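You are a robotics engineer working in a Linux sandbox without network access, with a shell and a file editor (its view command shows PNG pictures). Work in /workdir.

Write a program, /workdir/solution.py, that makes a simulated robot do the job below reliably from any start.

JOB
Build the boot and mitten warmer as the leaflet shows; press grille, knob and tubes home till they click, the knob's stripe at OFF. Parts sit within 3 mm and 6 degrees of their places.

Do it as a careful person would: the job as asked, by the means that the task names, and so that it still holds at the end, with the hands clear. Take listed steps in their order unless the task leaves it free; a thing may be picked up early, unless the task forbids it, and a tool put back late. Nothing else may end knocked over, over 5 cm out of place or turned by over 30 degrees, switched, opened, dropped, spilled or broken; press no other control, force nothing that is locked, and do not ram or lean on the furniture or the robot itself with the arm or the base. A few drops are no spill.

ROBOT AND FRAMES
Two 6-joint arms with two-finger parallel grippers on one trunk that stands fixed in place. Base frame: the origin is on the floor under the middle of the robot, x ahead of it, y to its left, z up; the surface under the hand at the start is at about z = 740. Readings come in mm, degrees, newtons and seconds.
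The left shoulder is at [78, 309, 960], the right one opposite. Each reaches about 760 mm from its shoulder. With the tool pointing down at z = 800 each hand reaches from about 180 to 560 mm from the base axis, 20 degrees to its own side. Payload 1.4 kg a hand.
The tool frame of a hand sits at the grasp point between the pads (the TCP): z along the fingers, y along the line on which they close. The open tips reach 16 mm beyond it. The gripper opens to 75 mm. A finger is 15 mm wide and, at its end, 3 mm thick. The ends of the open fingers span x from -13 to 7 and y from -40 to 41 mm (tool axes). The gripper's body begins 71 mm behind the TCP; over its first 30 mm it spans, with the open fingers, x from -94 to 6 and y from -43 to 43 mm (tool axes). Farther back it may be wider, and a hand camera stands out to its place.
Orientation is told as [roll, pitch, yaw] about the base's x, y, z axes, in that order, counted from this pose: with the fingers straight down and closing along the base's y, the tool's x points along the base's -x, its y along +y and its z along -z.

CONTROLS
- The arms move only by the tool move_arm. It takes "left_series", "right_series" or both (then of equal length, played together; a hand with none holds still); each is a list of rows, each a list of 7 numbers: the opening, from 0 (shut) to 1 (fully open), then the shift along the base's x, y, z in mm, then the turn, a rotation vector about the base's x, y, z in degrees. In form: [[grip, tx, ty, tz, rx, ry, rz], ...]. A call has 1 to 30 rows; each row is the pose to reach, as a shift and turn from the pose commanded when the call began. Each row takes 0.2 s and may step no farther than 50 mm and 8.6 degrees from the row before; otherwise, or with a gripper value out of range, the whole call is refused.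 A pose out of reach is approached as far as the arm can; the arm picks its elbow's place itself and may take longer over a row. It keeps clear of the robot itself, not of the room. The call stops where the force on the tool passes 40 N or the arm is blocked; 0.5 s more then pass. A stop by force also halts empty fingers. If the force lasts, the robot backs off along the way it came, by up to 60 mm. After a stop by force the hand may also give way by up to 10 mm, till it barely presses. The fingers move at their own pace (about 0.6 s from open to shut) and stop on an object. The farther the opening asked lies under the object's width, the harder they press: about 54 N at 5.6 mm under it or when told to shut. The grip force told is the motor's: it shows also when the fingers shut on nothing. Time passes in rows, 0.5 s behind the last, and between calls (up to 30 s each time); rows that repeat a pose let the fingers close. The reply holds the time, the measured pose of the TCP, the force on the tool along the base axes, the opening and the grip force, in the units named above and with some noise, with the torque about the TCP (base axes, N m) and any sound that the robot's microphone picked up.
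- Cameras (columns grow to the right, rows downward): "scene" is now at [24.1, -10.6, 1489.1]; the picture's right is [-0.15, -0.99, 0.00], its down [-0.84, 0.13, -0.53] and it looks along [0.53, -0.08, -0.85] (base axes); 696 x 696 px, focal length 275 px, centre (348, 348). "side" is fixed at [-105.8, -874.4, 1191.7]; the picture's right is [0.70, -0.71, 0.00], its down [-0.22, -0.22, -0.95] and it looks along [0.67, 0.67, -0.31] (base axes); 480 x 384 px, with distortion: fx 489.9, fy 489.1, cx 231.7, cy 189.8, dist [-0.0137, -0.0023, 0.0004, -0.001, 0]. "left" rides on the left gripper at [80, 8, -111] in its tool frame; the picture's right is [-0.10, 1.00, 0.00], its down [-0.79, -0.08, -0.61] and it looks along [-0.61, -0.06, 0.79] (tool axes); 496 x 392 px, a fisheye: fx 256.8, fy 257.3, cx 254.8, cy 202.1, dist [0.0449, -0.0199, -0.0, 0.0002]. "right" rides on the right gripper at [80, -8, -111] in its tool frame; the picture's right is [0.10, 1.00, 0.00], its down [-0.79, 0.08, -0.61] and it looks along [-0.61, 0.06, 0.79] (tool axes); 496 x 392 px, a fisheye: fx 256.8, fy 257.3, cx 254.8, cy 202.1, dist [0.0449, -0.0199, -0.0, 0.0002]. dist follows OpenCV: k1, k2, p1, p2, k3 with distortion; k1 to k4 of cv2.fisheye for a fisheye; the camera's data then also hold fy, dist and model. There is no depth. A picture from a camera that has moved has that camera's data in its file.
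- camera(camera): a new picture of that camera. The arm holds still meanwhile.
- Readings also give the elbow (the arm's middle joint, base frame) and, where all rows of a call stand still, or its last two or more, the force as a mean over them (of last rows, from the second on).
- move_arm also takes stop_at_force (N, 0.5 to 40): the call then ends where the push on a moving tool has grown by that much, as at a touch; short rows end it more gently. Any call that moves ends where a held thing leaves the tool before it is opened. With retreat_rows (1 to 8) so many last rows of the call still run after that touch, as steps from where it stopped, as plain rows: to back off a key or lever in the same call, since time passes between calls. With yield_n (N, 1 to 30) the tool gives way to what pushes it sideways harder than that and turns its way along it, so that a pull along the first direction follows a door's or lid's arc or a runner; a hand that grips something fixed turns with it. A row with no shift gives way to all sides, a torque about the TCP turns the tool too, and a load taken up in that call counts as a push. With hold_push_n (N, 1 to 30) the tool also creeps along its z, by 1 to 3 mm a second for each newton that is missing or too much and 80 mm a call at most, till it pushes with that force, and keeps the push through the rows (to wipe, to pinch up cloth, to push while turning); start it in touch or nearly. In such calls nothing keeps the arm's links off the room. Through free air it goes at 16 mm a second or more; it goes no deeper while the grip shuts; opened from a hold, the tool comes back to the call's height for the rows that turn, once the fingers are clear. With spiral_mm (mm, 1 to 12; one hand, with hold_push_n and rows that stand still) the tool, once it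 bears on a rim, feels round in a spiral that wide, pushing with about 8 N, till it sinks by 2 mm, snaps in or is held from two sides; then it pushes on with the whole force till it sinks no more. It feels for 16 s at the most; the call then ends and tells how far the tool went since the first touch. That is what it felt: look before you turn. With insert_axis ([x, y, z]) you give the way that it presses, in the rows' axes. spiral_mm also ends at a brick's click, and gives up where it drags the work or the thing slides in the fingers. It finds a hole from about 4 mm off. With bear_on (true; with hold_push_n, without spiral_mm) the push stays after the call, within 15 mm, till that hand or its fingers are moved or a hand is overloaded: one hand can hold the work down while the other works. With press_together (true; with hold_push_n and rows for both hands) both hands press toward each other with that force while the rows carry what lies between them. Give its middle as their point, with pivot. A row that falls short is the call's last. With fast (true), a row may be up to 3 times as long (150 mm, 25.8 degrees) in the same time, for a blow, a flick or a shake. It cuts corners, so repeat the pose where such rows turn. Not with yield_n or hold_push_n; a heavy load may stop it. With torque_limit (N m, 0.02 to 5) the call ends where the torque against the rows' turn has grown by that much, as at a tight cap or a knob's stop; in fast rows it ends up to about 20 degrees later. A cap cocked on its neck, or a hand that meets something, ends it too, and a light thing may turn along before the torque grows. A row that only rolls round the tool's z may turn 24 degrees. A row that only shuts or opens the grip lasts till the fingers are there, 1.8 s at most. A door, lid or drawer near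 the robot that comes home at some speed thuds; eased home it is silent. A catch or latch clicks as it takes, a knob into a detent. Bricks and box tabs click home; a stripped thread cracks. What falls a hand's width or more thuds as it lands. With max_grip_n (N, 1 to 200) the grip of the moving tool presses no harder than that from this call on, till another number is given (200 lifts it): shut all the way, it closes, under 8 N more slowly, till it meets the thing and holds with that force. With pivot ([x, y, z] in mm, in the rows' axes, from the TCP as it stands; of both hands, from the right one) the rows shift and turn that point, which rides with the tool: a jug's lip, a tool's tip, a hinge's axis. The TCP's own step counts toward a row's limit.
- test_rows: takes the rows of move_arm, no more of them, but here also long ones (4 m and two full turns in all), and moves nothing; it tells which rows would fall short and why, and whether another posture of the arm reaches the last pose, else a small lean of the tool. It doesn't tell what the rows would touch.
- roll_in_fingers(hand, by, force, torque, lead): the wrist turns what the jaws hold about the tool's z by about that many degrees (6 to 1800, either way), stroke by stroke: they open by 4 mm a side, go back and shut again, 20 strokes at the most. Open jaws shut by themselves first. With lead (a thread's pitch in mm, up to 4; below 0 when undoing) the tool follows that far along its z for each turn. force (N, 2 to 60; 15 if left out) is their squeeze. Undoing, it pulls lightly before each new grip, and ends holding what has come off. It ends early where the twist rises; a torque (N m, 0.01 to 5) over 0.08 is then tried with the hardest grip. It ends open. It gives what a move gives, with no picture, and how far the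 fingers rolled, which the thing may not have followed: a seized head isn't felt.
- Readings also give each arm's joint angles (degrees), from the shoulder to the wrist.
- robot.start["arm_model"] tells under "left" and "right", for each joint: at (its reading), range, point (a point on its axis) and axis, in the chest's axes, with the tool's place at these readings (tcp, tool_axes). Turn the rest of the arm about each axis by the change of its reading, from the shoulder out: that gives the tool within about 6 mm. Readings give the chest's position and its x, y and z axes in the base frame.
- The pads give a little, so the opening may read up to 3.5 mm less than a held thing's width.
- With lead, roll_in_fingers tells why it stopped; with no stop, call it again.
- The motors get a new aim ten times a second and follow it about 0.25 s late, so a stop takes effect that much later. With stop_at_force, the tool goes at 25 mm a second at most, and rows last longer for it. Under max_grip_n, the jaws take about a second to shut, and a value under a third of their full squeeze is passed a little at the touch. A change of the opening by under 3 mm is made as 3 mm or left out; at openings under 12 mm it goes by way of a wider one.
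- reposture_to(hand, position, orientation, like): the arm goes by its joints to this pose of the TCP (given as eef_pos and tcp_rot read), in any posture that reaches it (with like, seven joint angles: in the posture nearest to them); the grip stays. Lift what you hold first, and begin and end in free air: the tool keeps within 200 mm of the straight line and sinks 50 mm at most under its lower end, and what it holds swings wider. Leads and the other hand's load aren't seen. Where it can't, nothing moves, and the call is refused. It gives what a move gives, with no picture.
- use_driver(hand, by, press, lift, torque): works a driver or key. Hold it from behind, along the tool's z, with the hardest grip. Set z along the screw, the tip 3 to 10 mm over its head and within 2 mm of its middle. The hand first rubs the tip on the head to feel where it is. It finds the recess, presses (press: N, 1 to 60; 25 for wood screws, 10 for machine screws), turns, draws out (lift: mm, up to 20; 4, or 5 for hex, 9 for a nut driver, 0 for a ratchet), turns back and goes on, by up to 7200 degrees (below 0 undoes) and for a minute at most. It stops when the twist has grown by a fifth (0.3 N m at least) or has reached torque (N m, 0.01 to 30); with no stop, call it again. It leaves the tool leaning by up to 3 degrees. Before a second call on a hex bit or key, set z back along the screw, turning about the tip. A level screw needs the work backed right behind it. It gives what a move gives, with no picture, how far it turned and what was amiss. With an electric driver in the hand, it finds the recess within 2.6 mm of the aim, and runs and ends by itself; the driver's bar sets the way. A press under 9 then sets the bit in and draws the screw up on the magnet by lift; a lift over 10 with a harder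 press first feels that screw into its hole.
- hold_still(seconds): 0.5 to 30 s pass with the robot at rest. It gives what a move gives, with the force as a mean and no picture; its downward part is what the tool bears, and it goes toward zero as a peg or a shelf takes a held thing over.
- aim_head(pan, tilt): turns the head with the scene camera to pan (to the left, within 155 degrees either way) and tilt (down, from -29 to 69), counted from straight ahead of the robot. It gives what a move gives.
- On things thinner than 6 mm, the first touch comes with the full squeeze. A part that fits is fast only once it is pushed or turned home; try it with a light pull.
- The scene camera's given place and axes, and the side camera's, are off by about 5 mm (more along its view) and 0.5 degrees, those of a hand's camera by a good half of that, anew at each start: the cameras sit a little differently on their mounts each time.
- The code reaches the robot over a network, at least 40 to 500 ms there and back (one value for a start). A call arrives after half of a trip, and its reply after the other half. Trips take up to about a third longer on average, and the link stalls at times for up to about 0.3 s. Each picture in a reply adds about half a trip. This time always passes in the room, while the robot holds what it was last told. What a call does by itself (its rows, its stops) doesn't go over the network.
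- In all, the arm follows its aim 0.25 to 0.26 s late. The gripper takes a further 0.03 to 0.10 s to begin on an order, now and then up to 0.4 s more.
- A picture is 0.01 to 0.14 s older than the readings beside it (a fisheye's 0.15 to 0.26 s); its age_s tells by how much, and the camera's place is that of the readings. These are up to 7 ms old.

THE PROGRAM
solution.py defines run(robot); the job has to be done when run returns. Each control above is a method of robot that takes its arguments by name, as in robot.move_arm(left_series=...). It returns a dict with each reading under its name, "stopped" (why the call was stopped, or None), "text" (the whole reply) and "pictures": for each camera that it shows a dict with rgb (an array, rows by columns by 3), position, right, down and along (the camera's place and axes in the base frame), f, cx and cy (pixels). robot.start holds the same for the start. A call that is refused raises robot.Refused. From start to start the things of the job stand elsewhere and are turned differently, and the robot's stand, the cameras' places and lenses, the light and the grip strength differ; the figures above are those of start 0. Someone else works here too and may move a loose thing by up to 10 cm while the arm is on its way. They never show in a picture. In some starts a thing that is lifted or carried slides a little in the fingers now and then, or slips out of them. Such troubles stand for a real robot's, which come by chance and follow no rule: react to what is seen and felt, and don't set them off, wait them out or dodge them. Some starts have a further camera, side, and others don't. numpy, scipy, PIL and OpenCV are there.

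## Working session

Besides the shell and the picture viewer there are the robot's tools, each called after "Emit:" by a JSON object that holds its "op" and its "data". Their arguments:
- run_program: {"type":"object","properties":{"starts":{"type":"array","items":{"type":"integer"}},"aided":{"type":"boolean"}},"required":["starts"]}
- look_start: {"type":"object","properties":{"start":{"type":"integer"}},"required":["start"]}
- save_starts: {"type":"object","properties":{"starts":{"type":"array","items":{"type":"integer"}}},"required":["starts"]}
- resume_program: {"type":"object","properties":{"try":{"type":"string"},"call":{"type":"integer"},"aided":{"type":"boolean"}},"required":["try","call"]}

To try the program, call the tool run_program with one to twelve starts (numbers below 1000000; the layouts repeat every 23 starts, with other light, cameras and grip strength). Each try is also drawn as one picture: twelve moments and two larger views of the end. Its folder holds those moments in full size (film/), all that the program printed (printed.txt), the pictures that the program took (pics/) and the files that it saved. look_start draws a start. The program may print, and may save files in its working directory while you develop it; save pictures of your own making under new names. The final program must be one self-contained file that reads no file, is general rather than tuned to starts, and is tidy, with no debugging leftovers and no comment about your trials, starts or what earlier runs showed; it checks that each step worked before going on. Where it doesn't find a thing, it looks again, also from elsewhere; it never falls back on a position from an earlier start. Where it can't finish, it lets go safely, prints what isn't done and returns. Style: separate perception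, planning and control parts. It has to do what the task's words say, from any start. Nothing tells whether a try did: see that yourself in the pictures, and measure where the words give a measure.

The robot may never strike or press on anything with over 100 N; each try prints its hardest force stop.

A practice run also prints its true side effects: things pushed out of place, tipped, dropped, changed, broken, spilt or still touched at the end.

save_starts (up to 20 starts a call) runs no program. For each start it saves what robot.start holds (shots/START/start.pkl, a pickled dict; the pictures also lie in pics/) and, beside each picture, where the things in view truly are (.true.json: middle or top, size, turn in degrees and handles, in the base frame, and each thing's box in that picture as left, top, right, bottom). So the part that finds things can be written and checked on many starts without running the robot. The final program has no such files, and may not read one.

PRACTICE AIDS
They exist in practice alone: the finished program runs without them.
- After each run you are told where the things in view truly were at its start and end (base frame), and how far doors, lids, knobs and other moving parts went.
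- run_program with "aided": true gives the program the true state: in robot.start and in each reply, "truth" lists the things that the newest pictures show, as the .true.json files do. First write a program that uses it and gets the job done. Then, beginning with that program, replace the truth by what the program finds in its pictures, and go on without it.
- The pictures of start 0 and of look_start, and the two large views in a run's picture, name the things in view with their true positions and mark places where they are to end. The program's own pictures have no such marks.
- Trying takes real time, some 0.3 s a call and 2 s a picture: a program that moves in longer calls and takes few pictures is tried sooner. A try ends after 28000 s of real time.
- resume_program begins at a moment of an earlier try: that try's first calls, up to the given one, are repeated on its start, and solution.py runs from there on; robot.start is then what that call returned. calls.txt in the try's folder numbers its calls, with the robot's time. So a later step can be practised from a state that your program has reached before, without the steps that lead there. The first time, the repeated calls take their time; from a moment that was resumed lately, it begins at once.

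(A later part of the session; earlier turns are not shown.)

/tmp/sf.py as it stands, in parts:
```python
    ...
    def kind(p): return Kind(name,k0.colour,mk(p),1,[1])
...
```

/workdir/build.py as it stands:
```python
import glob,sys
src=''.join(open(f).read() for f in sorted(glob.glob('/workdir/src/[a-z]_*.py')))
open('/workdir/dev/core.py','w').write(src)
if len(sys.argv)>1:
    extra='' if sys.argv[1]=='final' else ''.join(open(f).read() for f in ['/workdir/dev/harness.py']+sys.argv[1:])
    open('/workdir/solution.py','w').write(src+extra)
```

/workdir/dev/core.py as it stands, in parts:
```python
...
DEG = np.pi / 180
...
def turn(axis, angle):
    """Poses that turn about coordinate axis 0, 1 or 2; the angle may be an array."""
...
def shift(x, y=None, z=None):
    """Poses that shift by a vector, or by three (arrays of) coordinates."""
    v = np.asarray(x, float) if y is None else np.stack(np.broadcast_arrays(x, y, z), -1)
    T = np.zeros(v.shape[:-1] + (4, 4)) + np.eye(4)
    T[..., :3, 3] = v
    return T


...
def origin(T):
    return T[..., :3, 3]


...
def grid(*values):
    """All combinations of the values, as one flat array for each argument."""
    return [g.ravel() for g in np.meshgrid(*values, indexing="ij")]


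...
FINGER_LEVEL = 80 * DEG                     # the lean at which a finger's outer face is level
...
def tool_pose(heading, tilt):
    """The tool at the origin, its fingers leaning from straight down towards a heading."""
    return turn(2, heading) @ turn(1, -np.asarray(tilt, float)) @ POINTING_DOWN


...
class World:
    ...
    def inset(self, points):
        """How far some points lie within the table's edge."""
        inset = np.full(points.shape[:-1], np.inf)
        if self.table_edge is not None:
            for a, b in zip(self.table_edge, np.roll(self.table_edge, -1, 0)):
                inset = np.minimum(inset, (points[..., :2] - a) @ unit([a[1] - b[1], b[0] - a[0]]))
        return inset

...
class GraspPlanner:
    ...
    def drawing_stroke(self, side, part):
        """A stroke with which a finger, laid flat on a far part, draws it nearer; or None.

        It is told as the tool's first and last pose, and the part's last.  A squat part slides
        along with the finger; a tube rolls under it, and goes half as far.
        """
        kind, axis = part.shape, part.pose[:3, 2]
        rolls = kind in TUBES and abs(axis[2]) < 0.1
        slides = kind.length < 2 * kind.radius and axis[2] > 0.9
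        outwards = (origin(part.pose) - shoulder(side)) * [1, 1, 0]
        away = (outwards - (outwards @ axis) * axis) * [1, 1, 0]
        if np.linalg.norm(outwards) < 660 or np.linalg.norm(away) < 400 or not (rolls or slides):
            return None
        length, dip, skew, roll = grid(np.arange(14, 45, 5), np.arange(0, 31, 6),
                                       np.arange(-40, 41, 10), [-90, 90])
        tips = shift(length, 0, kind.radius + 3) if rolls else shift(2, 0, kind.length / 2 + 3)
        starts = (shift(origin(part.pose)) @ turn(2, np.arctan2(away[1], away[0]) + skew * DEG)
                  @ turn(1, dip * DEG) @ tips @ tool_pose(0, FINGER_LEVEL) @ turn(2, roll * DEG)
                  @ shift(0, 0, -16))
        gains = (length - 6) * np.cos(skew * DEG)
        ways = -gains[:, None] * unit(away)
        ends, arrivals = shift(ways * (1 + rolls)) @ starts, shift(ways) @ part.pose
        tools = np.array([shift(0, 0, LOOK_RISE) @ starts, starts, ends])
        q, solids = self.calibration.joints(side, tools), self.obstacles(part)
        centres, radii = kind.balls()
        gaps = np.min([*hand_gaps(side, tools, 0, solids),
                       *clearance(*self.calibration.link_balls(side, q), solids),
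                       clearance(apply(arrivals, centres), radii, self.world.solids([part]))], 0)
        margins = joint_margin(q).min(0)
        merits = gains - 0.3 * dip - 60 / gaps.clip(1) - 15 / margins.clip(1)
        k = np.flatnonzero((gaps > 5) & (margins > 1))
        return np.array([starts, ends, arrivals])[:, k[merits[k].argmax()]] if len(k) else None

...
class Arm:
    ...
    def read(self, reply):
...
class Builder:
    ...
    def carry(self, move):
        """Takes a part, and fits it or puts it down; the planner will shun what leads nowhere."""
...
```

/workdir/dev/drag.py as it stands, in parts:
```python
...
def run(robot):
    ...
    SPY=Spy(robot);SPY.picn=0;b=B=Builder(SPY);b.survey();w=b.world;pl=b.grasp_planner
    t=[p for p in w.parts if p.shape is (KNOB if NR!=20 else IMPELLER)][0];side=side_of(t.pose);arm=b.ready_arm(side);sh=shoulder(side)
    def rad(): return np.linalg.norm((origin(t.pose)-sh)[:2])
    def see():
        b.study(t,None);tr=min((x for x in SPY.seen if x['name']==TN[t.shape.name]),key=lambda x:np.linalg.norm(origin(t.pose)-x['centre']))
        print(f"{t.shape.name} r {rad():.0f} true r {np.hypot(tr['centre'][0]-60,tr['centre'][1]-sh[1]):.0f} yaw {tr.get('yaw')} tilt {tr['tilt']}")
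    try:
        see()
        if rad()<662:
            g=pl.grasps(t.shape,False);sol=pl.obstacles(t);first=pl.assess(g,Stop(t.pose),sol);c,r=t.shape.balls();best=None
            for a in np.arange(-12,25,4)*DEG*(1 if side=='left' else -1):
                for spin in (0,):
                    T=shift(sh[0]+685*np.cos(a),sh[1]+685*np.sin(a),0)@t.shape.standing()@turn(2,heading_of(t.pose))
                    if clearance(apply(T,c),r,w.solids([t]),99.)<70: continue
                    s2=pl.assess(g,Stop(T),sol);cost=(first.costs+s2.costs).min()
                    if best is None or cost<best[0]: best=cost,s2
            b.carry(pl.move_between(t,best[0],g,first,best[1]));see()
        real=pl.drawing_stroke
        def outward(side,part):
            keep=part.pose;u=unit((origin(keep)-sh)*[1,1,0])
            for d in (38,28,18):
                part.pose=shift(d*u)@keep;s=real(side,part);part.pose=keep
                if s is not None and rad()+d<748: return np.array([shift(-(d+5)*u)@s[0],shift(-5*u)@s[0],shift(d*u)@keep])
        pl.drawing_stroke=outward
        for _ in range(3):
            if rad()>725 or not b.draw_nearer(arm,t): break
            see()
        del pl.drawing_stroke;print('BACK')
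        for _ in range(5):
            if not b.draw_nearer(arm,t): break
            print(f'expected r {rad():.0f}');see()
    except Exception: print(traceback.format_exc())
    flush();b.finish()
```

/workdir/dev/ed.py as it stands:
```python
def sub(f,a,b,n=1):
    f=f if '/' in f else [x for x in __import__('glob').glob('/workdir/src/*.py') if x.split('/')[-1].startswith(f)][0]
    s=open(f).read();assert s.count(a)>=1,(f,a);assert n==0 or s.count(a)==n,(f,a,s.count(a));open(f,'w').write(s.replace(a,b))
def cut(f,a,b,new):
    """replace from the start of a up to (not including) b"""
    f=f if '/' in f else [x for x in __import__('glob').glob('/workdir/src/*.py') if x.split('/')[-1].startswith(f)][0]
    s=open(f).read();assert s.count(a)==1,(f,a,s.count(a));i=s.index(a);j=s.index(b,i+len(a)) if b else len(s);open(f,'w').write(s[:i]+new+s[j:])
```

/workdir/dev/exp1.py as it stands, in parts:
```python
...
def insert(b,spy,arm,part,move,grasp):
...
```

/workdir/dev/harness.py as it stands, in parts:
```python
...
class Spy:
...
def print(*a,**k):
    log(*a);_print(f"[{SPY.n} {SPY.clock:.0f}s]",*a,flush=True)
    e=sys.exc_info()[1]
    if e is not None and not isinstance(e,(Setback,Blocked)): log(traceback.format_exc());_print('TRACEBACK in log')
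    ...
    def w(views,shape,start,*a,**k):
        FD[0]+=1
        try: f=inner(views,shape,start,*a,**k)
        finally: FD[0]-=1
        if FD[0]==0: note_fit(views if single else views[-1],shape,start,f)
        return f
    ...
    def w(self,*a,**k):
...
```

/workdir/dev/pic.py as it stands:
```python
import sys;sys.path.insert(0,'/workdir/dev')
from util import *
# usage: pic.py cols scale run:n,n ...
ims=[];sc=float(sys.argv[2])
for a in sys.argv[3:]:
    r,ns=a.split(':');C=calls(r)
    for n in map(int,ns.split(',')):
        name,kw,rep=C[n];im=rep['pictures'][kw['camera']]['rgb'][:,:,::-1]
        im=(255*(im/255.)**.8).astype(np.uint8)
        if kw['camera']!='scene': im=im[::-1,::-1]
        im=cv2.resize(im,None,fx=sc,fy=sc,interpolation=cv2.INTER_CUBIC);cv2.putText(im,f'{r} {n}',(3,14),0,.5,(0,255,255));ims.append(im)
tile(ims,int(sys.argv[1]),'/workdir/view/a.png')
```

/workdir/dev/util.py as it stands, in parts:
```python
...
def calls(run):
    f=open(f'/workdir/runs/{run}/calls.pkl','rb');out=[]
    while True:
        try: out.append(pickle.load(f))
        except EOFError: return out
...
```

Emit:
{"op": "run_program", "data": {"starts": [16,14,20], "aided": true}}

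```text
start 16: the program ran to its end; ended at 174 s after 75 calls; force stops 0; side effects: none; picture: runs/039_start16/film.png
truly, at the start (base frame, mm): blower base middle [565.0, -71.0, 773.0], turned 1.0 degrees; fan impeller middle [377.0, 75.0, 753.0], turned 103.0 degrees; charcoal cartridge middle [366.0, -75.0, 760.0], turned -96.0 degrees; charcoal cartridge middle [358.0, -353.0, 760.0], turned 130.0 degrees; boot nozzle middle [435.0, -433.0, 774.0], turned -151.0 degrees; mitten nozzle middle [569.0, -189.0, 779.0], turned -61.0 degrees; mitten nozzle middle [501.0, -212.0, 779.0], turned 30.0 degrees; boot nozzle middle [430.0, -257.0, 774.0], turned -119.0 degrees; long air tube middle [771.0, 236.0, 756.0], turned -58.0 degrees; short air tube middle [548.0, 219.0, 763.0], turned 147.0 degrees; short air tube middle [698.0, 57.0, 756.0], turned 147.0 degrees; long air tube middle [544.0, 269.0, 762.0], turned -104.0 degrees; fan grille middle [443.0, 364.0, 750.0], turned 98.0 degrees; timer knob middle [721.0, -369.0, 749.0], turned 64.0 degrees; nozzle rack middle [550.0, -370.0, 749.0], turned -90.0 degrees
truly, at the end (base frame, mm): blower base middle [565.0, -71.0, 773.0], turned 1.0 degrees; fan impeller middle [377.0, 75.0, 753.0], turned 103.0 degrees; charcoal cartridge middle [366.0, -75.0, 760.0], turned -96.0 degrees; charcoal cartridge middle [358.0, -353.0, 760.0], turned 130.0 degrees; boot nozzle middle [435.0, -433.0, 774.0], turned -151.0 degrees; mitten nozzle middle [569.0, -189.0, 779.0], turned -61.0 degrees; mitten nozzle middle [501.0, -212.0, 779.0], turned 30.0 degrees; boot nozzle middle [430.0, -257.0, 774.0], turned -119.0 degrees; long air tube middle [771.0, 236.0, 756.0], turned -58.0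 degrees; short air tube middle [548.0, 219.0, 763.0], turned 147.0 degrees; short air tube middle [698.0, 57.0, 756.0], turned 147.0 degrees; long air tube middle [544.0, 269.0, 762.0], turned -104.0 degrees; fan grille middle [443.0, 364.0, 750.0], turned 98.0 degrees; timer knob middle [694.0, -360.0, 749.0], turned 65.0 degrees
[21 44s] knob r 672 true r 665 yaw 64.0 tilt 0
[32 74s] knob r 706 true r 698 yaw 64.0 tilt 0
[43 100s] knob r 728 true r 722 yaw 64.0 tilt 0
[43 100s] BACK
[49 118s] expected r 691
[53 123s] knob r 700 true r 693 yaw 63.0 tilt 0
[60 144s] expected r 662
[64 149s] knob r 672 true r 665 yaw 64.0 tilt 0
[70 163s] expected r 633
[74 168s] knob r 643 true r 637 yaw 65.0 tilt 0

start 14: the program ran to its end; ended at 229 s after 116 calls; force stops 0; side effects: none; picture: runs/039_start14/film.png
truly, at the start (base frame, mm): blower base middle [571.0, 48.0, 773.0], turned -90.0 degrees; fan impeller middle [438.0, 192.0, 753.0], turned -47.0 degrees; charcoal cartridge middle [411.0, -88.0, 760.0], turned 42.0 degrees; charcoal cartridge middle [502.0, -209.0, 760.0], turned 144.0 degrees; boot nozzle middle [630.0, -445.0, 774.0], turned 133.0 degrees; mitten nozzle middle [503.0, -412.0, 779.0], turned 150.0 degrees; mitten nozzle middle [704.0, -67.0, 779.0], turned -90.0 degrees; boot nozzle middle [471.0, -273.0, 774.0], turned -96.0 degrees; long air tube middle [690.0, 483.0, 765.0], turned -38.0 degrees; short air tube middle [473.0, 403.0, 756.0], turned -169.0 degrees; short air tube middle [503.0, 347.0, 756.0], turned 127.0 degrees; long air tube middle [495.0, 471.0, 756.0], turned 16.0 degrees; fan grille middle [393.0, 461.0, 750.0], turned 14.0 degrees; timer knob middle [677.0, -149.0, 749.0], turned -50.0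 degrees; nozzle rack middle [600.0, -270.0, 749.0], turned -90.0 degrees
truly, at the end (base frame, mm): blower base middle [571.0, 48.0, 773.0], turned -90.0 degrees; fan impeller middle [438.0, 192.0, 753.0], turned -47.0 degrees; charcoal cartridge middle [411.0, -88.0, 760.0], turned 42.0 degrees; charcoal cartridge middle [502.0, -209.0, 760.0], turned 144.0 degrees; boot nozzle middle [630.0, -445.0, 774.0], turned 133.0 degrees; mitten nozzle middle [503.0, -412.0, 779.0], turned 150.0 degrees; mitten nozzle middle [704.0, -67.0, 779.0], turned -90.0 degrees; boot nozzle middle [471.0, -273.0, 774.0], turned -96.0 degrees; long air tube middle [690.0, 483.0, 765.0], turned -38.0 degrees; short air tube middle [473.0, 403.0, 756.0], turned -169.0 degrees; short air tube middle [503.0, 347.0, 756.0], turned 127.0 degrees; long air tube middle [495.0, 471.0, 756.0], turned 16.0 degrees; fan grille middle [393.0, 461.0, 750.0], turned 14.0 degrees; timer knob middle [719.0, -538.0, 749.0], turned -54.0 degrees
[21 44s] knob r 640 true r 635 yaw -50.0 tilt 0
[44 84s] knob r 688 true r 681 yaw -50.0 tilt 0
[55 109s] knob r 721 true r 714 yaw -50.0 tilt 0
[65 129s] knob r 737 true r 732 yaw -50.0 tilt 0
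[65 129s] BACK
[71 143s] expected r 699
[75 148s] knob r 710 true r 705 yaw -53.0 tilt 0
[81 162s] expected r 672
[85 167s] knob r 713 true r 704 yaw -53.0 tilt 0
[91 182s] expected r 672
[95 186s] knob r 710 true r 703 yaw -53.0 tilt 0
[101 201s] expected r 671
[105 206s] knob r 709 true r 701 yaw -53.0 tilt 0
[111 220s] expected r 669
[115 225s] knob r 708 true r 701 yaw -54.0 tilt 0

start 20: the program ran to its end; ended at 46 s after 22 calls; force stops 0; side effects: none; picture: runs/039_start20/film.png
truly, at the start (base frame, mm): blower base middle [510.0, 100.0, 773.0], turned -90.0 degrees; fan impeller middle [638.0, 263.0, 753.0], turned -79.0 degrees; charcoal cartridge middle [362.0, 144.0, 760.0], turned -23.0 degrees; charcoal cartridge middle [631.0, 20.0, 760.0], turned -127.0 degrees; boot nozzle middle [736.0, -209.0, 774.0], turned -6.0 degrees; mitten nozzle middle [386.0, -355.0, 779.0], turned 118.0 degrees; mitten nozzle middle [418.0, -103.0, 779.0], turned 168.0 degrees; boot nozzle middle [675.0, -277.0, 774.0], turned 175.0 degrees; long air tube middle [446.0, 496.0, 763.0], turned -80.0 degrees; short air tube middle [491.0, 412.0, 763.0], turned -77.0 degrees; short air tube middle [680.0, 384.0, 756.0], turned 141.0 degrees; long air tube middle [629.0, 465.0, 756.0], turned -13.0 degrees; fan grille middle [384.0, 372.0, 750.0], turned 103.0 degrees; timer knob middle [396.0, -276.0, 749.0], turned 8.0 degrees; nozzle rack middle [550.0, -220.0, 749.0], turned -90.0 degrees; tube board middle [541.0, 465.0, 753.0], turned -74.0 degrees
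truly, at the end (base frame, mm): blower base middle [510.0, 100.0, 773.0], turned -90.0 degrees; fan impeller middle [638.0, 263.0, 753.0], turned -79.0 degrees; charcoal cartridge middle [362.0, 144.0, 760.0], turned -23.0 degrees; charcoal cartridge middle [631.0, 20.0, 760.0], turned -127.0 degrees; boot nozzle middle [736.0, -209.0, 774.0], turned -6.0 degrees; mitten nozzle middle [386.0, -355.0, 779.0], turned 118.0 degrees; mitten nozzle middle [418.0, -103.0, 779.0], turned 168.0 degrees; boot nozzle middle [675.0, -277.0, 774.0], turned 175.0 degrees; long air tube middle [446.0, 496.0, 763.0], turned -80.0 degrees; short air tube middle [491.0, 412.0, 763.0], turned -77.0 degrees; short air tube middle [680.0, 384.0, 756.0], turned 141.0 degrees; long air tube middle [629.0, 465.0, 756.0], turned -13.0 degrees; fan grille middle [384.0, 372.0, 750.0], turned 103.0 degrees; timer knob middle [396.0, -276.0, 749.0], turned 8.0 degrees; tube board middle [541.0, 465.0, 753.0], turned -74.0 degrees
[21 42s] impeller r 579 true r 579 yaw -79.0 tilt 0
[21 42s] Traceback (most recent call last):
  File "solution.py", line 3167, in run
    b.carry(pl.move_between(t,best[0],g,first,best[1]));see()
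                              ~~~~^^^
TypeError: 'NoneType' object is not subscriptable

TRACEBACK in log
```

```bash
cd /workdir && awk -v a=64 -v b=100 '{n=substr($0,2,3)+0; if(n>=a&&n<=b)print}' runs/039_start14/log.txt | cut -c1-200; cd dev; python - <<'E'
from util import *
C=calls('039_start14')
for n in range(76,83):
    name,kw,r=C[n]
    print(n,name,len(kw.get('right_series',[])),r.get('right_eef_pos'),r.get('right_tcp_rot'),r.get('right_force'),r.get('right_width'))
E
python pic.py 3 1 039_start14:69,79,89,75,85,95
```

```text
[ 65   129] look: right base False  
[ 65   129] measure: knob True sup 0.98 vis 1.00 moved 2.2mm 0.0d [ 753.3 -549.5  753.3] lean 0 ERR [ 1.  -0.1  4.3] tilt est 0 true 0 yaw err 0.3 
[ 65   129] knob r 737 true r 732 yaw -50.0 tilt 0
[ 65   129] BACK
[ 65   129] drawing_stroke: from [ 747.8 -546.3  772.8] by [-35.2  12.7   0. ] lean 56 
[ 65   129] route: right 36 min gap -1 
[ 69   135] look: right base False  
[ 69   135] measure: knob True sup 1.00 vis 1.00 moved 1.1mm 0.4d [ 753.3 -548.4  753.4] lean 0 ERR [1.  1.  4.4] tilt est 0 true 0 yaw err 1.4 
[ 71   143] expected r 699
[ 75   148] look: right base False  
[ 75   148] measure: knob True sup 0.99 vis 1.00 moved 11.3mm 0.1d [ 727.8 -541.3  753.9] lean 0 ERR [ 0.5 -0.1  4.9] tilt est 0 true 0 yaw err 1.6 
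[ 75   148] measure: boot nozzle True sup 0.86 vis 1.00 moved 3.1mm 0.2d [ 635.2 -448.9  777.6] lean 0 ERR [ 1.4 -1.1  3.6] tilt est 0 true 0 
[ 75   148] knob r 710 true r 705 yaw -53.0 tilt 0
[ 75   148] drawing_stroke: from [ 723.8 -539.8  774.1] by [-35.7  12.9   0. ] lean 50 
[ 75   148] route: right 41 min gap 1 
[ 79   154] look: right base False  
[ 79   154] measure: knob True sup 0.94 vis 1.00 moved 0.9mm 0.4d [ 728.3 -540.6  753.7] lean 0 ERR [0.9 0.7 4.7] tilt est 0 true 0 yaw err 1.0 
[ 81   162] expected r 672
[ 81   162] route: right 33 min gap 1 
[ 85   167] look: right base False  
[ 85   167] find: knob [ 730.  -542.7  749.5] lean 0 ERR [ 3.7 -1.4  0.5] tilt est 0 true 0 yaw err 1.0 
[ 85   167] measure: knob True sup 0.98 vis 1.00 moved 0.3mm 0.1d [ 729.9 -542.8  749.8] lean 0 ERR [ 3.6 -1.6  0.8] tilt est 0 true 0 yaw err 1.8 
[ 85   167] knob r 713 true r 704 yaw -53.0 tilt 0
[ 85   167] drawing_stroke: from [ 725.9 -541.3  769.9] by [-35.7  12.9   0. ] lean 50 
[ 85   167] route: right 50 min gap 1 
[ 89   173] look: right base False  
[ 89   173] measure: knob True sup 0.98 vis 1.00 moved 4.4mm 0.5d [ 727.6 -541.4  753.2] lean 0 ERR [ 1.3 -0.2  4.2] tilt est 0 true 0 yaw err 0.7 
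[ 91   182] expected r 672
[ 91   182] route: right 33 min gap 2 
[ 95   186] look: right base False  
[ 95   186] find: knob [ 726.9 -543.4  749.5] lean 0 ERR [ 2.6 -2.2  0.5] tilt est 0 true 0 yaw err 0.8 
[ 95   186] measure: knob True sup 0.99 vis 1.00 moved 1.2mm 0.0d [ 727.7 -542.6  749.8] lean 0 ERR [ 3.3 -1.4  0.8] tilt est 0 true 0 yaw err 0.5 
[ 95   186] measure: boot nozzle True sup 0.88 vis 1.00 moved 2.0mm 0.9d [ 634.3 -449.1  779.4] lean 1 ERR [ 0.5 -1.4  5.4] tilt est 1 true 0 
[ 95   186] knob r 710 true r 703 yaw -53.0 tilt 0
[ 95   186] drawing_stroke: from [ 724.  -540.4  769.9] by [-35.2  12.8   0. ] lean 50 
[ 95   186] route: right 47 min gap 1 
[ 99   192] look: right base False  
[ 99   192] measure: knob True sup 0.98 vis 1.00 moved 4.0mm 0.6d [ 726.1 -541.   753.1] lean 1 ERR [1.7 0.2 4.1] tilt est 1 true 0 yaw err 0.5 
76 move_arm 9 [722.0, -539.5, 807.5] [49.7, 2.1, -112.0] [-9.5, 3.7, 2.3] 0.0
77 move_arm 6 [723.3, -536.4, 806.1] [49.9, 1.8, -111.8] [9.6, -4.8, -2.9] 0.0
78 hold_still 0 [723.0, -537.1, 805.5] [49.9, 1.8, -111.9] [0.0, -1.6, -0.1] 0.0
79 camera 0 None None None None
80 move_arm 28 [678.8, -523.2, 751.9] [47.1, 1.5, -112.0] [1.3, -0.8, -0.2] 0.0
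81 move_arm 8 [678.7, -523.5, 774.4] [46.8, 1.5, -112.1] [1.2, -1.1, -1.9] 0.0
82 move_arm 8 [591.0, -518.4, 892.5] [28.5, 34.6, -125.0] [4.1, -3.7, -0.9] 0.0
```

View /workdir/view/a.png

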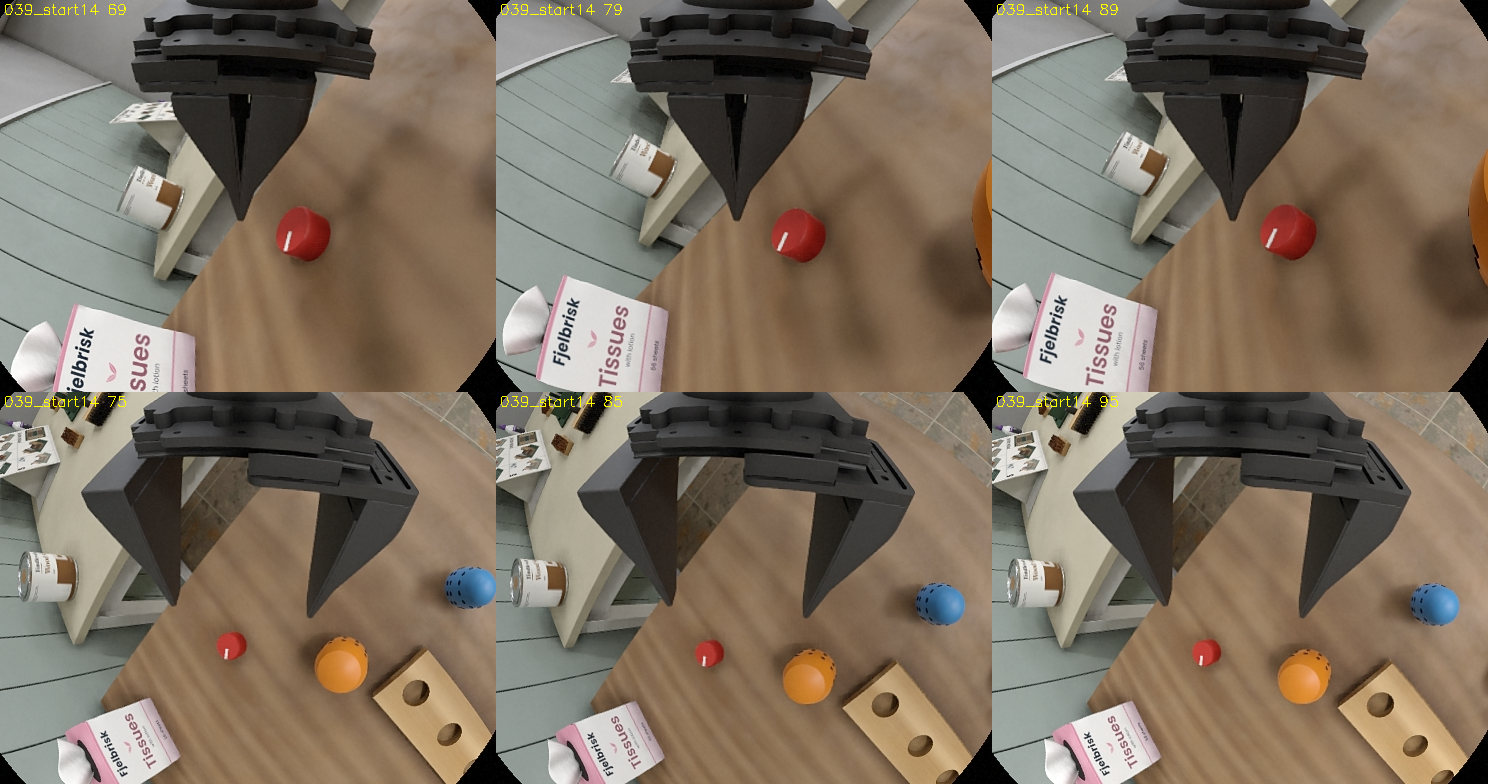

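```bash
cd /workdir/dev && cat > /tmp/e.py <<'E'
import sys;sys.path.insert(0,'/workdir/dev')
from ed import *
cut('g','        length, dip, skew, roll = grid(','        gains = (length - 6)','''        length, dip, skew, roll = grid(np.arange(14, 45, 5), np.arange(6, 31, 6),
                                       np.arange(-40, 41, 10), [-90, 90])
        if rolls:
            tips = turn(1, dip * DEG) @ shift(length, 0, kind.radius + 3)
        else:
            tips = shift(kind.width / 2, 0, kind.length / 2) @ turn(1, dip * DEG) @ shift(7, 0, 3)
        starts = (shift(origin(part.pose)) @ turn(2, np.arctan2(away[1], away[0]) + skew * DEG)
                  @ tips @ tool_pose(0, FINGER_LEVEL) @ turn(2, roll * DEG) @ shift(0, 0, -16))
''')
sub('g','merits = gains - 0.3 * dip - 60','merits = gains - 0.3 * np.abs(dip - (6 if rolls else 24)) - 60')
sub('g','''        merits = gains - 0.3 * np.abs(dip - (6 if rolls else 24)) - 60 / gaps.clip(1) - 15 / margins.clip(1)
''','''        merits = gains + dip * (-0.3 if rolls else 0.3) - 60 / gaps.clip(1) - 15 / margins.clip(1)
''')
sub('g','''It is told as the tool's first and last pose, and the part's last.  A squat part slides
        along with the finger; a tube rolls under it, and goes half as far.''','''It is told as the tool's first and last pose, and the part's last.  A squat part is drawn
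        along by its far rim; a tube rolls under the finger, and goes half as far as that.''')
sub('/workdir/dev/drag.py','''return np.array([shift(-(d+5)*u)@s[0],shift(-5*u)@s[0],shift(d*u)@keep])''','''return np.array([shift(-(d+part.shape.width+24)*u-(0,0,6))@s[0],shift(-(part.shape.width+11)*u-(0,0,6))@s[0],shift(d*u)@keep])''')
sub('/workdir/dev/drag.py','if rad()>725','if rad()>715')
sub('/workdir/dev/drag.py','99.)<70','99.)<45')
E
python /tmp/e.py && cd .. && python build.py dev/drag.py
```

```text
(no output)
```

Emit:
{"op": "run_program", "data": {"starts": [16,14,20], "aided": true}}

```text
start 16: the program ran to its end; ended at 62 s after 30 calls; force stops 1, the hardest at 40 N; side effects: none; picture: runs/040_start16/film.png
truly, at the start (base frame, mm): blower base middle [565.0, -71.0, 773.0], turned 1.0 degrees; fan impeller middle [377.0, 75.0, 753.0], turned 103.0 degrees; charcoal cartridge middle [366.0, -75.0, 760.0], turned -96.0 degrees; charcoal cartridge middle [358.0, -353.0, 760.0], turned 130.0 degrees; boot nozzle middle [435.0, -433.0, 774.0], turned -151.0 degrees; mitten nozzle middle [569.0, -189.0, 779.0], turned -61.0 degrees; mitten nozzle middle [501.0, -212.0, 779.0], turned 30.0 degrees; boot nozzle middle [430.0, -257.0, 774.0], turned -119.0 degrees; long air tube middle [771.0, 236.0, 756.0], turned -58.0 degrees; short air tube middle [548.0, 219.0, 763.0], turned 147.0 degrees; short air tube middle [698.0, 57.0, 756.0], turned 147.0 degrees; long air tube middle [544.0, 269.0, 762.0], turned -104.0 degrees; fan grille middle [443.0, 364.0, 750.0], turned 98.0 degrees; timer knob middle [721.0, -369.0, 749.0], turned 64.0 degrees; nozzle rack middle [550.0, -370.0, 749.0], turned -90.0 degrees
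truly, at the end (base frame, mm): blower base middle [565.0, -71.0, 773.0], turned 1.0 degrees; fan impeller middle [377.0, 75.0, 753.0], turned 103.0 degrees; charcoal cartridge middle [366.0, -75.0, 760.0], turned -96.0 degrees; charcoal cartridge middle [358.0, -353.0, 760.0], turned 130.0 degrees; boot nozzle middle [435.0, -433.0, 774.0], turned -151.0 degrees; mitten nozzle middle [569.0, -189.0, 779.0], turned -61.0 degrees; mitten nozzle middle [501.0, -212.0, 779.0], turned 30.0 degrees; boot nozzle middle [430.0, -257.0, 774.0], turned -119.0 degrees; long air tube middle [771.0, 236.0, 756.0], turned -58.0 degrees; short air tube middle [548.0, 219.0, 763.0], turned 147.0 degrees; short air tube middle [698.0, 57.0, 756.0], turned 147.0 degrees; long air tube middle [544.0, 269.0, 762.0], turned -104.0 degrees; fan grille middle [443.0, 364.0, 750.0], turned 98.0 degrees; timer knob middle [721.0, -369.0, 749.0], turned 64.0 degrees
[21 45s] knob r 672 true r 665 yaw 64.0 tilt 0
[27 56s] Traceback (most recent call last):
  File "solution.py", line 3178, in run
    if rad()>715 or not b.draw_nearer(arm,t): break
                        ~~~~~~~~~~~~~^^^^^^^
  File "solution.py", line 2705, in draw_nearer
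    arm.steer([(start, 0, 7), (start, 2, 4), (end, 2, 14), (end, 2, 3)])
    ~~~~~~~~~^^^^^^^^^^^^^^^^^^^^^^^^^^^^^^^^^^^^^^^^^^^^^^^^^^^^^^^^^^^
  File "solution.py", line 2291, in steer
    self.send(postures + fading * (dither * shaking + circling * round_about))
    ~~~~~~~~~^^^^^^^^^^^^^^^^^^^^^^^^^^^^^^^^^^^^^^^^^^^^^^^^^^^^^^^^^^^^^^^^^
  File "solution.py", line 2228, in send
    raise Blocked(reply["stopped"] or "a pose is out of reach")
<run_path>.Blocked: stopped in row 15 (right hand): the force on the tool passed its limit at 40 N (the readings are from after the stop); the commanded pose is now the measured one

start 14: the program ran to its end; ended at 106 s after 51 calls; force stops 1, the hardest at 40 N; side effects: none; picture: runs/040_start14/film.png
truly, at the start (base frame, mm): blower base middle [571.0, 48.0, 773.0], turned -90.0 degrees; fan impeller middle [438.0, 192.0, 753.0], turned -47.0 degrees; charcoal cartridge middle [411.0, -88.0, 760.0], turned 42.0 degrees; charcoal cartridge middle [502.0, -209.0, 760.0], turned 144.0 degrees; boot nozzle middle [630.0, -445.0, 774.0], turned 133.0 degrees; mitten nozzle middle [503.0, -412.0, 779.0], turned 150.0 degrees; mitten nozzle middle [704.0, -67.0, 779.0], turned -90.0 degrees; boot nozzle middle [471.0, -273.0, 774.0], turned -96.0 degrees; long air tube middle [690.0, 483.0, 765.0], turned -38.0 degrees; short air tube middle [473.0, 403.0, 756.0], turned -169.0 degrees; short air tube middle [503.0, 347.0, 756.0], turned 127.0 degrees; long air tube middle [495.0, 471.0, 756.0], turned 16.0 degrees; fan grille middle [393.0, 461.0, 750.0], turned 14.0 degrees; timer knob middle [677.0, -149.0, 749.0], turned -50.0 degrees; nozzle rack middle [600.0, -270.0, 749.0], turned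 -90.0 degrees
truly, at the end (base frame, mm): blower base middle [571.0, 48.0, 773.0], turned -90.0 degrees; fan impeller middle [438.0, 192.0, 753.0], turned -47.0 degrees; charcoal cartridge middle [411.0, -88.0, 760.0], turned 42.0 degrees; charcoal cartridge middle [502.0, -209.0, 760.0], turned 144.0 degrees; boot nozzle middle [630.0, -445.0, 774.0], turned 133.0 degrees; mitten nozzle middle [503.0, -412.0, 779.0], turned 150.0 degrees; mitten nozzle middle [704.0, -67.0, 779.0], turned -90.0 degrees; boot nozzle middle [471.0, -273.0, 774.0], turned -96.0 degrees; long air tube middle [690.0, 483.0, 765.0], turned -38.0 degrees; short air tube middle [473.0, 403.0, 756.0], turned -169.0 degrees; short air tube middle [503.0, 347.0, 756.0], turned 127.0 degrees; long air tube middle [495.0, 471.0, 756.0], turned 16.0 degrees; fan grille middle [393.0, 461.0, 750.0], turned 14.0 degrees; timer knob middle [702.0, -534.0, 749.0], turned -48.0 degrees
[21 44s] knob r 639 true r 635 yaw -50.0 tilt 0
[41 82s] knob r 687 true r 680 yaw -50.0 tilt 0
[48 99s] Traceback (most recent call last):
  File "solution.py", line 3178, in run
    if rad()>715 or not b.draw_nearer(arm,t): break
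                        ~~~~~~~~~~~~~^^^^^^^
  File "solution.py", line 2705, in draw_nearer
    arm.steer([(start, 0, 7), (start, 2, 4), (end, 2, 14), (end, 2, 3)])
    ~~~~~~~~~^^^^^^^^^^^^^^^^^^^^^^^^^^^^^^^^^^^^^^^^^^^^^^^^^^^^^^^^^^^
  File "solution.py", line 2291, in steer
    self.send(postures + fading * (dither * shaking + circling * round_about))
    ~~~~~~~~~^^^^^^^^^^^^^^^^^^^^^^^^^^^^^^^^^^^^^^^^^^^^^^^^^^^^^^^^^^^^^^^^^
  File "solution.py", line 2228, in send
    raise Blocked(reply["stopped"] or "a pose is out of reach")
<run_path>.Blocked: stopped in row 18 (right hand): the force on the tool passed its limit at 40 N (the readings are from after the stop); the commanded pose is now the measured one

start 20: the program ran to its end; ended at 47 s after 22 calls; force stops 0; side effects: none; picture: runs/040_start20/film.png
truly, at the start (base frame, mm): blower base middle [510.0, 100.0, 773.0], turned -90.0 degrees; fan impeller middle [638.0, 263.0, 753.0], turned -79.0 degrees; charcoal cartridge middle [362.0, 144.0, 760.0], turned -23.0 degrees; charcoal cartridge middle [631.0, 20.0, 760.0], turned -127.0 degrees; boot nozzle middle [736.0, -209.0, 774.0], turned -6.0 degrees; mitten nozzle middle [386.0, -355.0, 779.0], turned 118.0 degrees; mitten nozzle middle [418.0, -103.0, 779.0], turned 168.0 degrees; boot nozzle middle [675.0, -277.0, 774.0], turned 175.0 degrees; long air tube middle [446.0, 496.0, 763.0], turned -80.0 degrees; short air tube middle [491.0, 412.0, 763.0], turned -77.0 degrees; short air tube middle [680.0, 384.0, 756.0], turned 141.0 degrees; long air tube middle [629.0, 465.0, 756.0], turned -13.0 degrees; fan grille middle [384.0, 372.0, 750.0], turned 103.0 degrees; timer knob middle [396.0, -276.0, 749.0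], turned 8.0 degrees; nozzle rack middle [550.0, -220.0, 749.0], turned -90.0 degrees; tube board middle [541.0, 465.0, 753.0], turned -74.0 degrees
truly, at the end (base frame, mm): blower base middle [510.0, 100.0, 773.0], turned -90.0 degrees; fan impeller middle [638.0, 263.0, 753.0], turned -79.0 degrees; charcoal cartridge middle [362.0, 144.0, 760.0], turned -23.0 degrees; charcoal cartridge middle [631.0, 20.0, 760.0], turned -127.0 degrees; boot nozzle middle [736.0, -209.0, 774.0], turned -6.0 degrees; mitten nozzle middle [386.0, -355.0, 779.0], turned 118.0 degrees; mitten nozzle middle [418.0, -103.0, 779.0], turned 168.0 degrees; boot nozzle middle [675.0, -277.0, 774.0], turned 175.0 degrees; long air tube middle [446.0, 496.0, 763.0], turned -80.0 degrees; short air tube middle [491.0, 412.0, 763.0], turned -77.0 degrees; short air tube middle [680.0, 384.0, 756.0], turned 141.0 degrees; long air tube middle [629.0, 465.0, 756.0], turned -13.0 degrees; fan grille middle [384.0, 372.0, 750.0], turned 103.0 degrees; timer knob middle [396.0, -276.0, 749.0], turned 8.0 degrees; tube board middle [541.0, 465.0, 753.0], turned -74.0 degrees
[21 43s] impeller r 579 true r 579 yaw -79.0 tilt 0
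[21 43s] Traceback (most recent call last):
  File "solution.py", line 3169, in run
    b.carry(pl.move_between(t,best[0],g,first,best[1]));see()
                              ~~~~^^^
TypeError: 'NoneType' object is not subscriptable

TRACEBACK in log
```

```bash
cd /workdir && python - <<'E'
s=open('dev/drag.py').read()
s=s.replace("if rad()<662:","if 1:").replace("np.arange(-12,25,4)","np.arange(-32,29,4)").replace("685*","700*").replace("for _ in range(3):","for _ in range(0):").replace("NR!=20","NR not in (20,7,8)").replace("range(5)","range(3)")
s=s.replace("99.)<45: continue","99.)<45 or w.inset(origin(T)[None])[0]<50: continue")
open('dev/drag.py','w').write(s)
E
python build.py dev/drag.py
```

```text
(no output)
```

Emit:
{"op": "run_program", "data": {"starts": [16,14,7,21], "aided": true}}

```text
start 16: the program ran to its end; ended at 102 s after 48 calls; force stops 0; side effects: none; picture: runs/041_start16/film.png
truly, at the start (base frame, mm): blower base middle [565.0, -71.0, 773.0], turned 1.0 degrees; fan impeller middle [377.0, 75.0, 753.0], turned 103.0 degrees; charcoal cartridge middle [366.0, -75.0, 760.0], turned -96.0 degrees; charcoal cartridge middle [358.0, -353.0, 760.0], turned 130.0 degrees; boot nozzle middle [435.0, -433.0, 774.0], turned -151.0 degrees; mitten nozzle middle [569.0, -189.0, 779.0], turned -61.0 degrees; mitten nozzle middle [501.0, -212.0, 779.0], turned 30.0 degrees; boot nozzle middle [430.0, -257.0, 774.0], turned -119.0 degrees; long air tube middle [771.0, 236.0, 756.0], turned -58.0 degrees; short air tube middle [548.0, 219.0, 763.0], turned 147.0 degrees; short air tube middle [698.0, 57.0, 756.0], turned 147.0 degrees; long air tube middle [544.0, 269.0, 762.0], turned -104.0 degrees;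 fan grille middle [443.0, 364.0, 750.0], turned 98.0 degrees; timer knob middle [721.0, -369.0, 749.0], turned 64.0 degrees; nozzle rack middle [550.0, -370.0, 749.0], turned -90.0 degrees
truly, at the end (base frame, mm): blower base middle [616.0, -85.0, 773.0], turned 1.0 degrees; fan impeller middle [377.0, 75.0, 753.0], turned 103.0 degrees; charcoal cartridge middle [366.0, -75.0, 760.0], turned -96.0 degrees; charcoal cartridge middle [358.0, -353.0, 760.0], turned 130.0 degrees; boot nozzle middle [435.0, -433.0, 774.0], turned -151.0 degrees; mitten nozzle middle [569.0, -189.0, 779.0], turned -61.0 degrees; mitten nozzle middle [501.0, -212.0, 779.0], turned 30.0 degrees; boot nozzle middle [430.0, -257.0, 774.0], turned -119.0 degrees; long air tube middle [771.0, 236.0, 756.0], turned -58.0 degrees; short air tube middle [548.0, 219.0, 763.0], turned 147.0 degrees; short air tube middle [698.0, 57.0, 756.0], turned 147.0 degrees; long air tube middle [544.0, 269.0, 762.0], turned -104.0 degrees; fan grille middle [443.0, 364.0, 750.0], turned 98.0 degrees; timer knob middle [721.0, -369.0, 749.0], turned 64.0 degrees
[21 46s] knob r 671 true r 665 yaw 64.0 tilt 0
[46 94s] Traceback (most recent call last):
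  File "solution.py", line 3169, in run
    b.carry(pl.move_between(t,best[0],g,first,best[1]));see()
    ~~~~~~~^^^^^^^^^^^^^^^^^^^^^^^^^^^^^^^^^^^^^^^^^^^^
  File "solution.py", line 2888, in carry
    self.reach_for(move)
    ~~~~~~~~~~~~~~^^^^^^
  File "solution.py", line 2611, in reach_for
    self.travel(arm, arm.joints_for(risen(planned, LOOK_RISE)), opening)
    ~~~~~~~~~~~^^^^^^^^^^^^^^^^^^^^^^^^^^^^^^^^^^^^^^^^^^^^^^^^^^^^^^^^^
  File "solution.py", line 2458, in travel
    arm.follow(*way, None if cramped else opening)
    ~~~~~~~~~~^^^^^^^^^^^^^^^^^^^^^^^^^^^^^^^^^^^^
  File "solution.py", line 2266, in follow
    raise Blocked("the arm fell short of its way")
<run_path>.Blocked: the arm fell short of its way

start 14: the program ran to its end; ended at 86 s after 42 calls; force stops 0; side effects: none; picture: runs/041_start14/film.png
truly, at the start (base frame, mm): blower base middle [571.0, 48.0, 773.0], turned -90.0 degrees; fan impeller middle [438.0, 192.0, 753.0], turned -47.0 degrees; charcoal cartridge middle [411.0, -88.0, 760.0], turned 42.0 degrees; charcoal cartridge middle [502.0, -209.0, 760.0], turned 144.0 degrees; boot nozzle middle [630.0, -445.0, 774.0], turned 133.0 degrees; mitten nozzle middle [503.0, -412.0, 779.0], turned 150.0 degrees; mitten nozzle middle [704.0, -67.0, 779.0], turned -90.0 degrees; boot nozzle middle [471.0, -273.0, 774.0], turned -96.0 degrees; long air tube middle [690.0, 483.0, 765.0], turned -38.0 degrees; short air tube middle [473.0, 403.0, 756.0], turned -169.0 degrees; short air tube middle [503.0, 347.0, 756.0], turned 127.0 degrees; long air tube middle [495.0, 471.0, 756.0], turned 16.0 degrees; fan grille middle [393.0, 461.0, 750.0], turned 14.0 degrees; timer knob middle [677.0, -149.0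, 749.0], turned -50.0 degrees; nozzle rack middle [600.0, -270.0, 749.0], turned -90.0 degrees
truly, at the end (base frame, mm): blower base middle [572.0, 48.0, 773.0], turned -90.0 degrees; fan impeller middle [438.0, 192.0, 753.0], turned -47.0 degrees; charcoal cartridge middle [411.0, -88.0, 760.0], turned 42.0 degrees; charcoal cartridge middle [502.0, -209.0, 760.0], turned 144.0 degrees; boot nozzle middle [630.0, -445.0, 774.0], turned 133.0 degrees; mitten nozzle middle [503.0, -412.0, 779.0], turned 150.0 degrees; mitten nozzle middle [704.0, -67.0, 779.0], turned -90.0 degrees; boot nozzle middle [471.0, -273.0, 774.0], turned -96.0 degrees; long air tube middle [690.0, 483.0, 765.0], turned -38.0 degrees; short air tube middle [473.0, 403.0, 756.0], turned -169.0 degrees; short air tube middle [503.0, 347.0, 756.0], turned 127.0 degrees; long air tube middle [495.0, 471.0, 756.0], turned 16.0 degrees; fan grille middle [393.0, 461.0, 750.0], turned 14.0 degrees; timer knob middle [677.0, -149.0, 749.0], turned -50.0 degrees
[21 45s] knob r 640 true r 635 yaw -50.0 tilt 0
[39 79s] Traceback (most recent call last):
  File "solution.py", line 3169, in run
    b.carry(pl.move_between(t,best[0],g,first,best[1]));see()
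    ~~~~~~~^^^^^^^^^^^^^^^^^^^^^^^^^^^^^^^^^^^^^^^^^^^^
  File "solution.py", line 2888, in carry
    self.reach_for(move)
    ~~~~~~~~~~~~~~^^^^^^
  File "solution.py", line 2614, in reach_for
    raise Setback(f"the hand does not get to the {part.shape.name}")
<run_path>.Setback: the hand does not get to the knob

start 7: the program ran to its end; ended at 143 s after 65 calls; force stops 0; side effects: none; picture: runs/041_start7/film.png
truly, at the start (base frame, mm): blower base middle [363.0, 36.0, 773.0], turned -94.0 degrees; fan impeller middle [629.0, 388.0, 753.0], turned -40.0 degrees; charcoal cartridge middle [540.0, -9.0, 760.0], turned -88.0 degrees; charcoal cartridge middle [659.0, -116.0, 760.0], turned -150.0 degrees; boot nozzle middle [601.0, -21.0, 774.0], turned 102.0 degrees; mitten nozzle middle [502.0, 61.0, 779.0], turned 139.0 degrees; mitten nozzle middle [584.0, -426.0, 779.0], turned 8.0 degrees; boot nozzle middle [370.0, -173.0, 774.0], turned -141.0 degrees; long air tube middle [518.0, 591.0, 762.0], turned 10.0 degrees; short air tube middle [427.0, 394.0, 756.0], turned -176.0 degrees; short air tube middle [421.0, 303.0, 756.0], turned 163.0 degrees; long air tube middle [428.0, 535.0, 756.0], turned 166.0 degrees; fan grille middle [341.0, 368.0, 750.0], turned 40.0 degrees; timer knob middle [401.0, -293.0, 749.0], turned -119.0 degrees; nozzle rack middle [500.0, -220.0, 749.0], turned -90.0 degrees; tube board middle [504.0, 400.0, 753.0], turned -88.0 degrees
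truly, at the end (base frame, mm): blower base middle [363.0, 36.0, 773.0], turned -94.0 degrees; fan impeller middle [662.0, 461.0, 753.0], turned -112.0 degrees; charcoal cartridge middle [540.0, -9.0, 760.0], turned -88.0 degrees; charcoal cartridge middle [659.0, -116.0, 760.0], turned -150.0 degrees; boot nozzle middle [601.0, -21.0, 774.0], turned 102.0 degrees; mitten nozzle middle [502.0, 61.0, 779.0], turned 139.0 degrees; mitten nozzle middle [584.0, -426.0, 779.0], turned 8.0 degrees; boot nozzle middle [370.0, -173.0, 774.0], turned -141.0 degrees; long air tube middle [518.0, 591.0, 762.0], turned 10.0 degrees; short air tube middle [427.0, 394.0, 756.0], turned -176.0 degrees; short air tube middle [421.0, 303.0, 756.0], turned 163.0 degrees; long air tube middle [428.0, 535.0, 756.0], turned 166.0 degrees; fan grille middle [341.0, 368.0, 750.0], turned 40.0 degrees; timer knob middle [401.0, -293.0, 749.0], turned -119.0 degrees; tube board middle [504.0, 400.0, 753.0], turned -88.0 degrees
[21 48s] impeller r 581 true r 576 yaw -40.0 tilt 0
[43 91s] impeller r 703 true r 696 yaw -109.0 tilt 0
[43 91s] BACK
[50 113s] expected r 664
[54 118s] impeller r 663 true r 659 yaw -111.0 tilt 0
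[60 134s] expected r 624
[64 139s] impeller r 625 true r 623 yaw -112.0 tilt 0

start 21: the program ran to its end; ended at 104 s after 42 calls; force stops 0; side effects: none; picture: runs/041_start21/film.png
truly, at the start (base frame, mm): blower base middle [468.0, 27.0, 773.0], turned -89.0 degrees; fan impeller middle [366.0, 245.0, 753.0], turned 126.0 degrees; charcoal cartridge middle [408.0, -286.0, 760.0], turned 120.0 degrees; charcoal cartridge middle [368.0, -208.0, 760.0], turned 153.0 degrees; boot nozzle middle [511.0, -431.0, 774.0], turned 22.0 degrees; mitten nozzle middle [458.0, -214.0, 779.0], turned 103.0 degrees; mitten nozzle middle [633.0, -355.0, 779.0], turned 157.0 degrees; boot nozzle middle [411.0, -456.0, 774.0], turned -68.0 degrees; long air tube middle [385.0, 457.0, 756.0], turned -180.0 degrees; short air tube middle [498.0, 268.0, 762.0], turned 48.0 degrees; short air tube middle [627.0, 210.0, 762.0], turned -132.0 degrees; long air tube middle [709.0, 363.0, 756.0], turned -17.0 degrees; fan grille middle [366.0, 358.0, 750.0], turned 93.0 degrees; timer knob middle [578.0, -476.0, 749.0], turned 158.0 degrees; nozzle rack middle [550.0, -270.0, 749.0], turned -90.0 degrees; tube board middle [569.0, 341.0, 753.0], turned -93.0 degrees
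truly, at the end (base frame, mm): blower base middle [468.0, 27.0, 773.0], turned -89.0 degrees; fan impeller middle [366.0, 245.0, 753.0], turned 126.0 degrees; charcoal cartridge middle [408.0, -286.0, 760.0], turned 120.0 degrees; charcoal cartridge middle [368.0, -208.0, 760.0], turned 153.0 degrees; boot nozzle middle [511.0, -431.0, 774.0], turned 22.0 degrees; mitten nozzle middle [458.0, -214.0, 779.0], turned 103.0 degrees; mitten nozzle middle [633.0, -355.0, 779.0], turned 157.0 degrees; boot nozzle middle [411.0, -456.0, 774.0], turned -68.0 degrees; long air tube middle [385.0, 457.0, 756.0], turned -180.0 degrees; short air tube middle [498.0, 268.0, 762.0], turned 48.0 degrees; short air tube middle [627.0, 210.0, 762.0], turned -132.0 degrees; long air tube middle [709.0, 363.0, 756.0], turned -17.0 degrees; fan grille middle [366.0, 358.0, 750.0], turned 93.0 degrees; timer knob middle [578.0, -476.0, 749.0], turned 158.0 degrees
[21 53s] knob r 541 true r 547 yaw 158.0 tilt 0
[40 95s] Traceback (most recent call last):
  File "solution.py", line 3169, in run
    b.carry(pl.move_between(t,best[0],g,first,best[1]));see()
    ~~~~~~~^^^^^^^^^^^^^^^^^^^^^^^^^^^^^^^^^^^^^^^^^^^^
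  File "solution.py", line 2888, in carry
    self.reach_for(move)
    ~~~~~~~~~~~~~~^^^^^^
  File "solution.py", line 2611, in reach_for
    self.travel(arm, arm.joints_for(risen(planned, LOOK_RISE)), opening)
    ~~~~~~~~~~~^^^^^^^^^^^^^^^^^^^^^^^^^^^^^^^^^^^^^^^^^^^^^^^^^^^^^^^^^
  File "solution.py", line 2458, in travel
    arm.follow(*way, None if cramped else opening)
    ~~~~~~~~~~^^^^^^^^^^^^^^^^^^^^^^^^^^^^^^^^^^^^
  File "solution.py", line 2266, in follow
    raise Blocked("the arm fell short of its way")
<run_path>.Blocked: the arm fell short of its way
```

```bash
cd /workdir && python - <<'E'
s=open('dev/drag.py').read()
s=s.replace("700*","688*").replace("            b.carry(","            assert np.isfinite(best[0])\n            b.carry(")
open('dev/drag.py','w').write(s)
E
python build.py dev/drag.py
```

```text
(no output)
```

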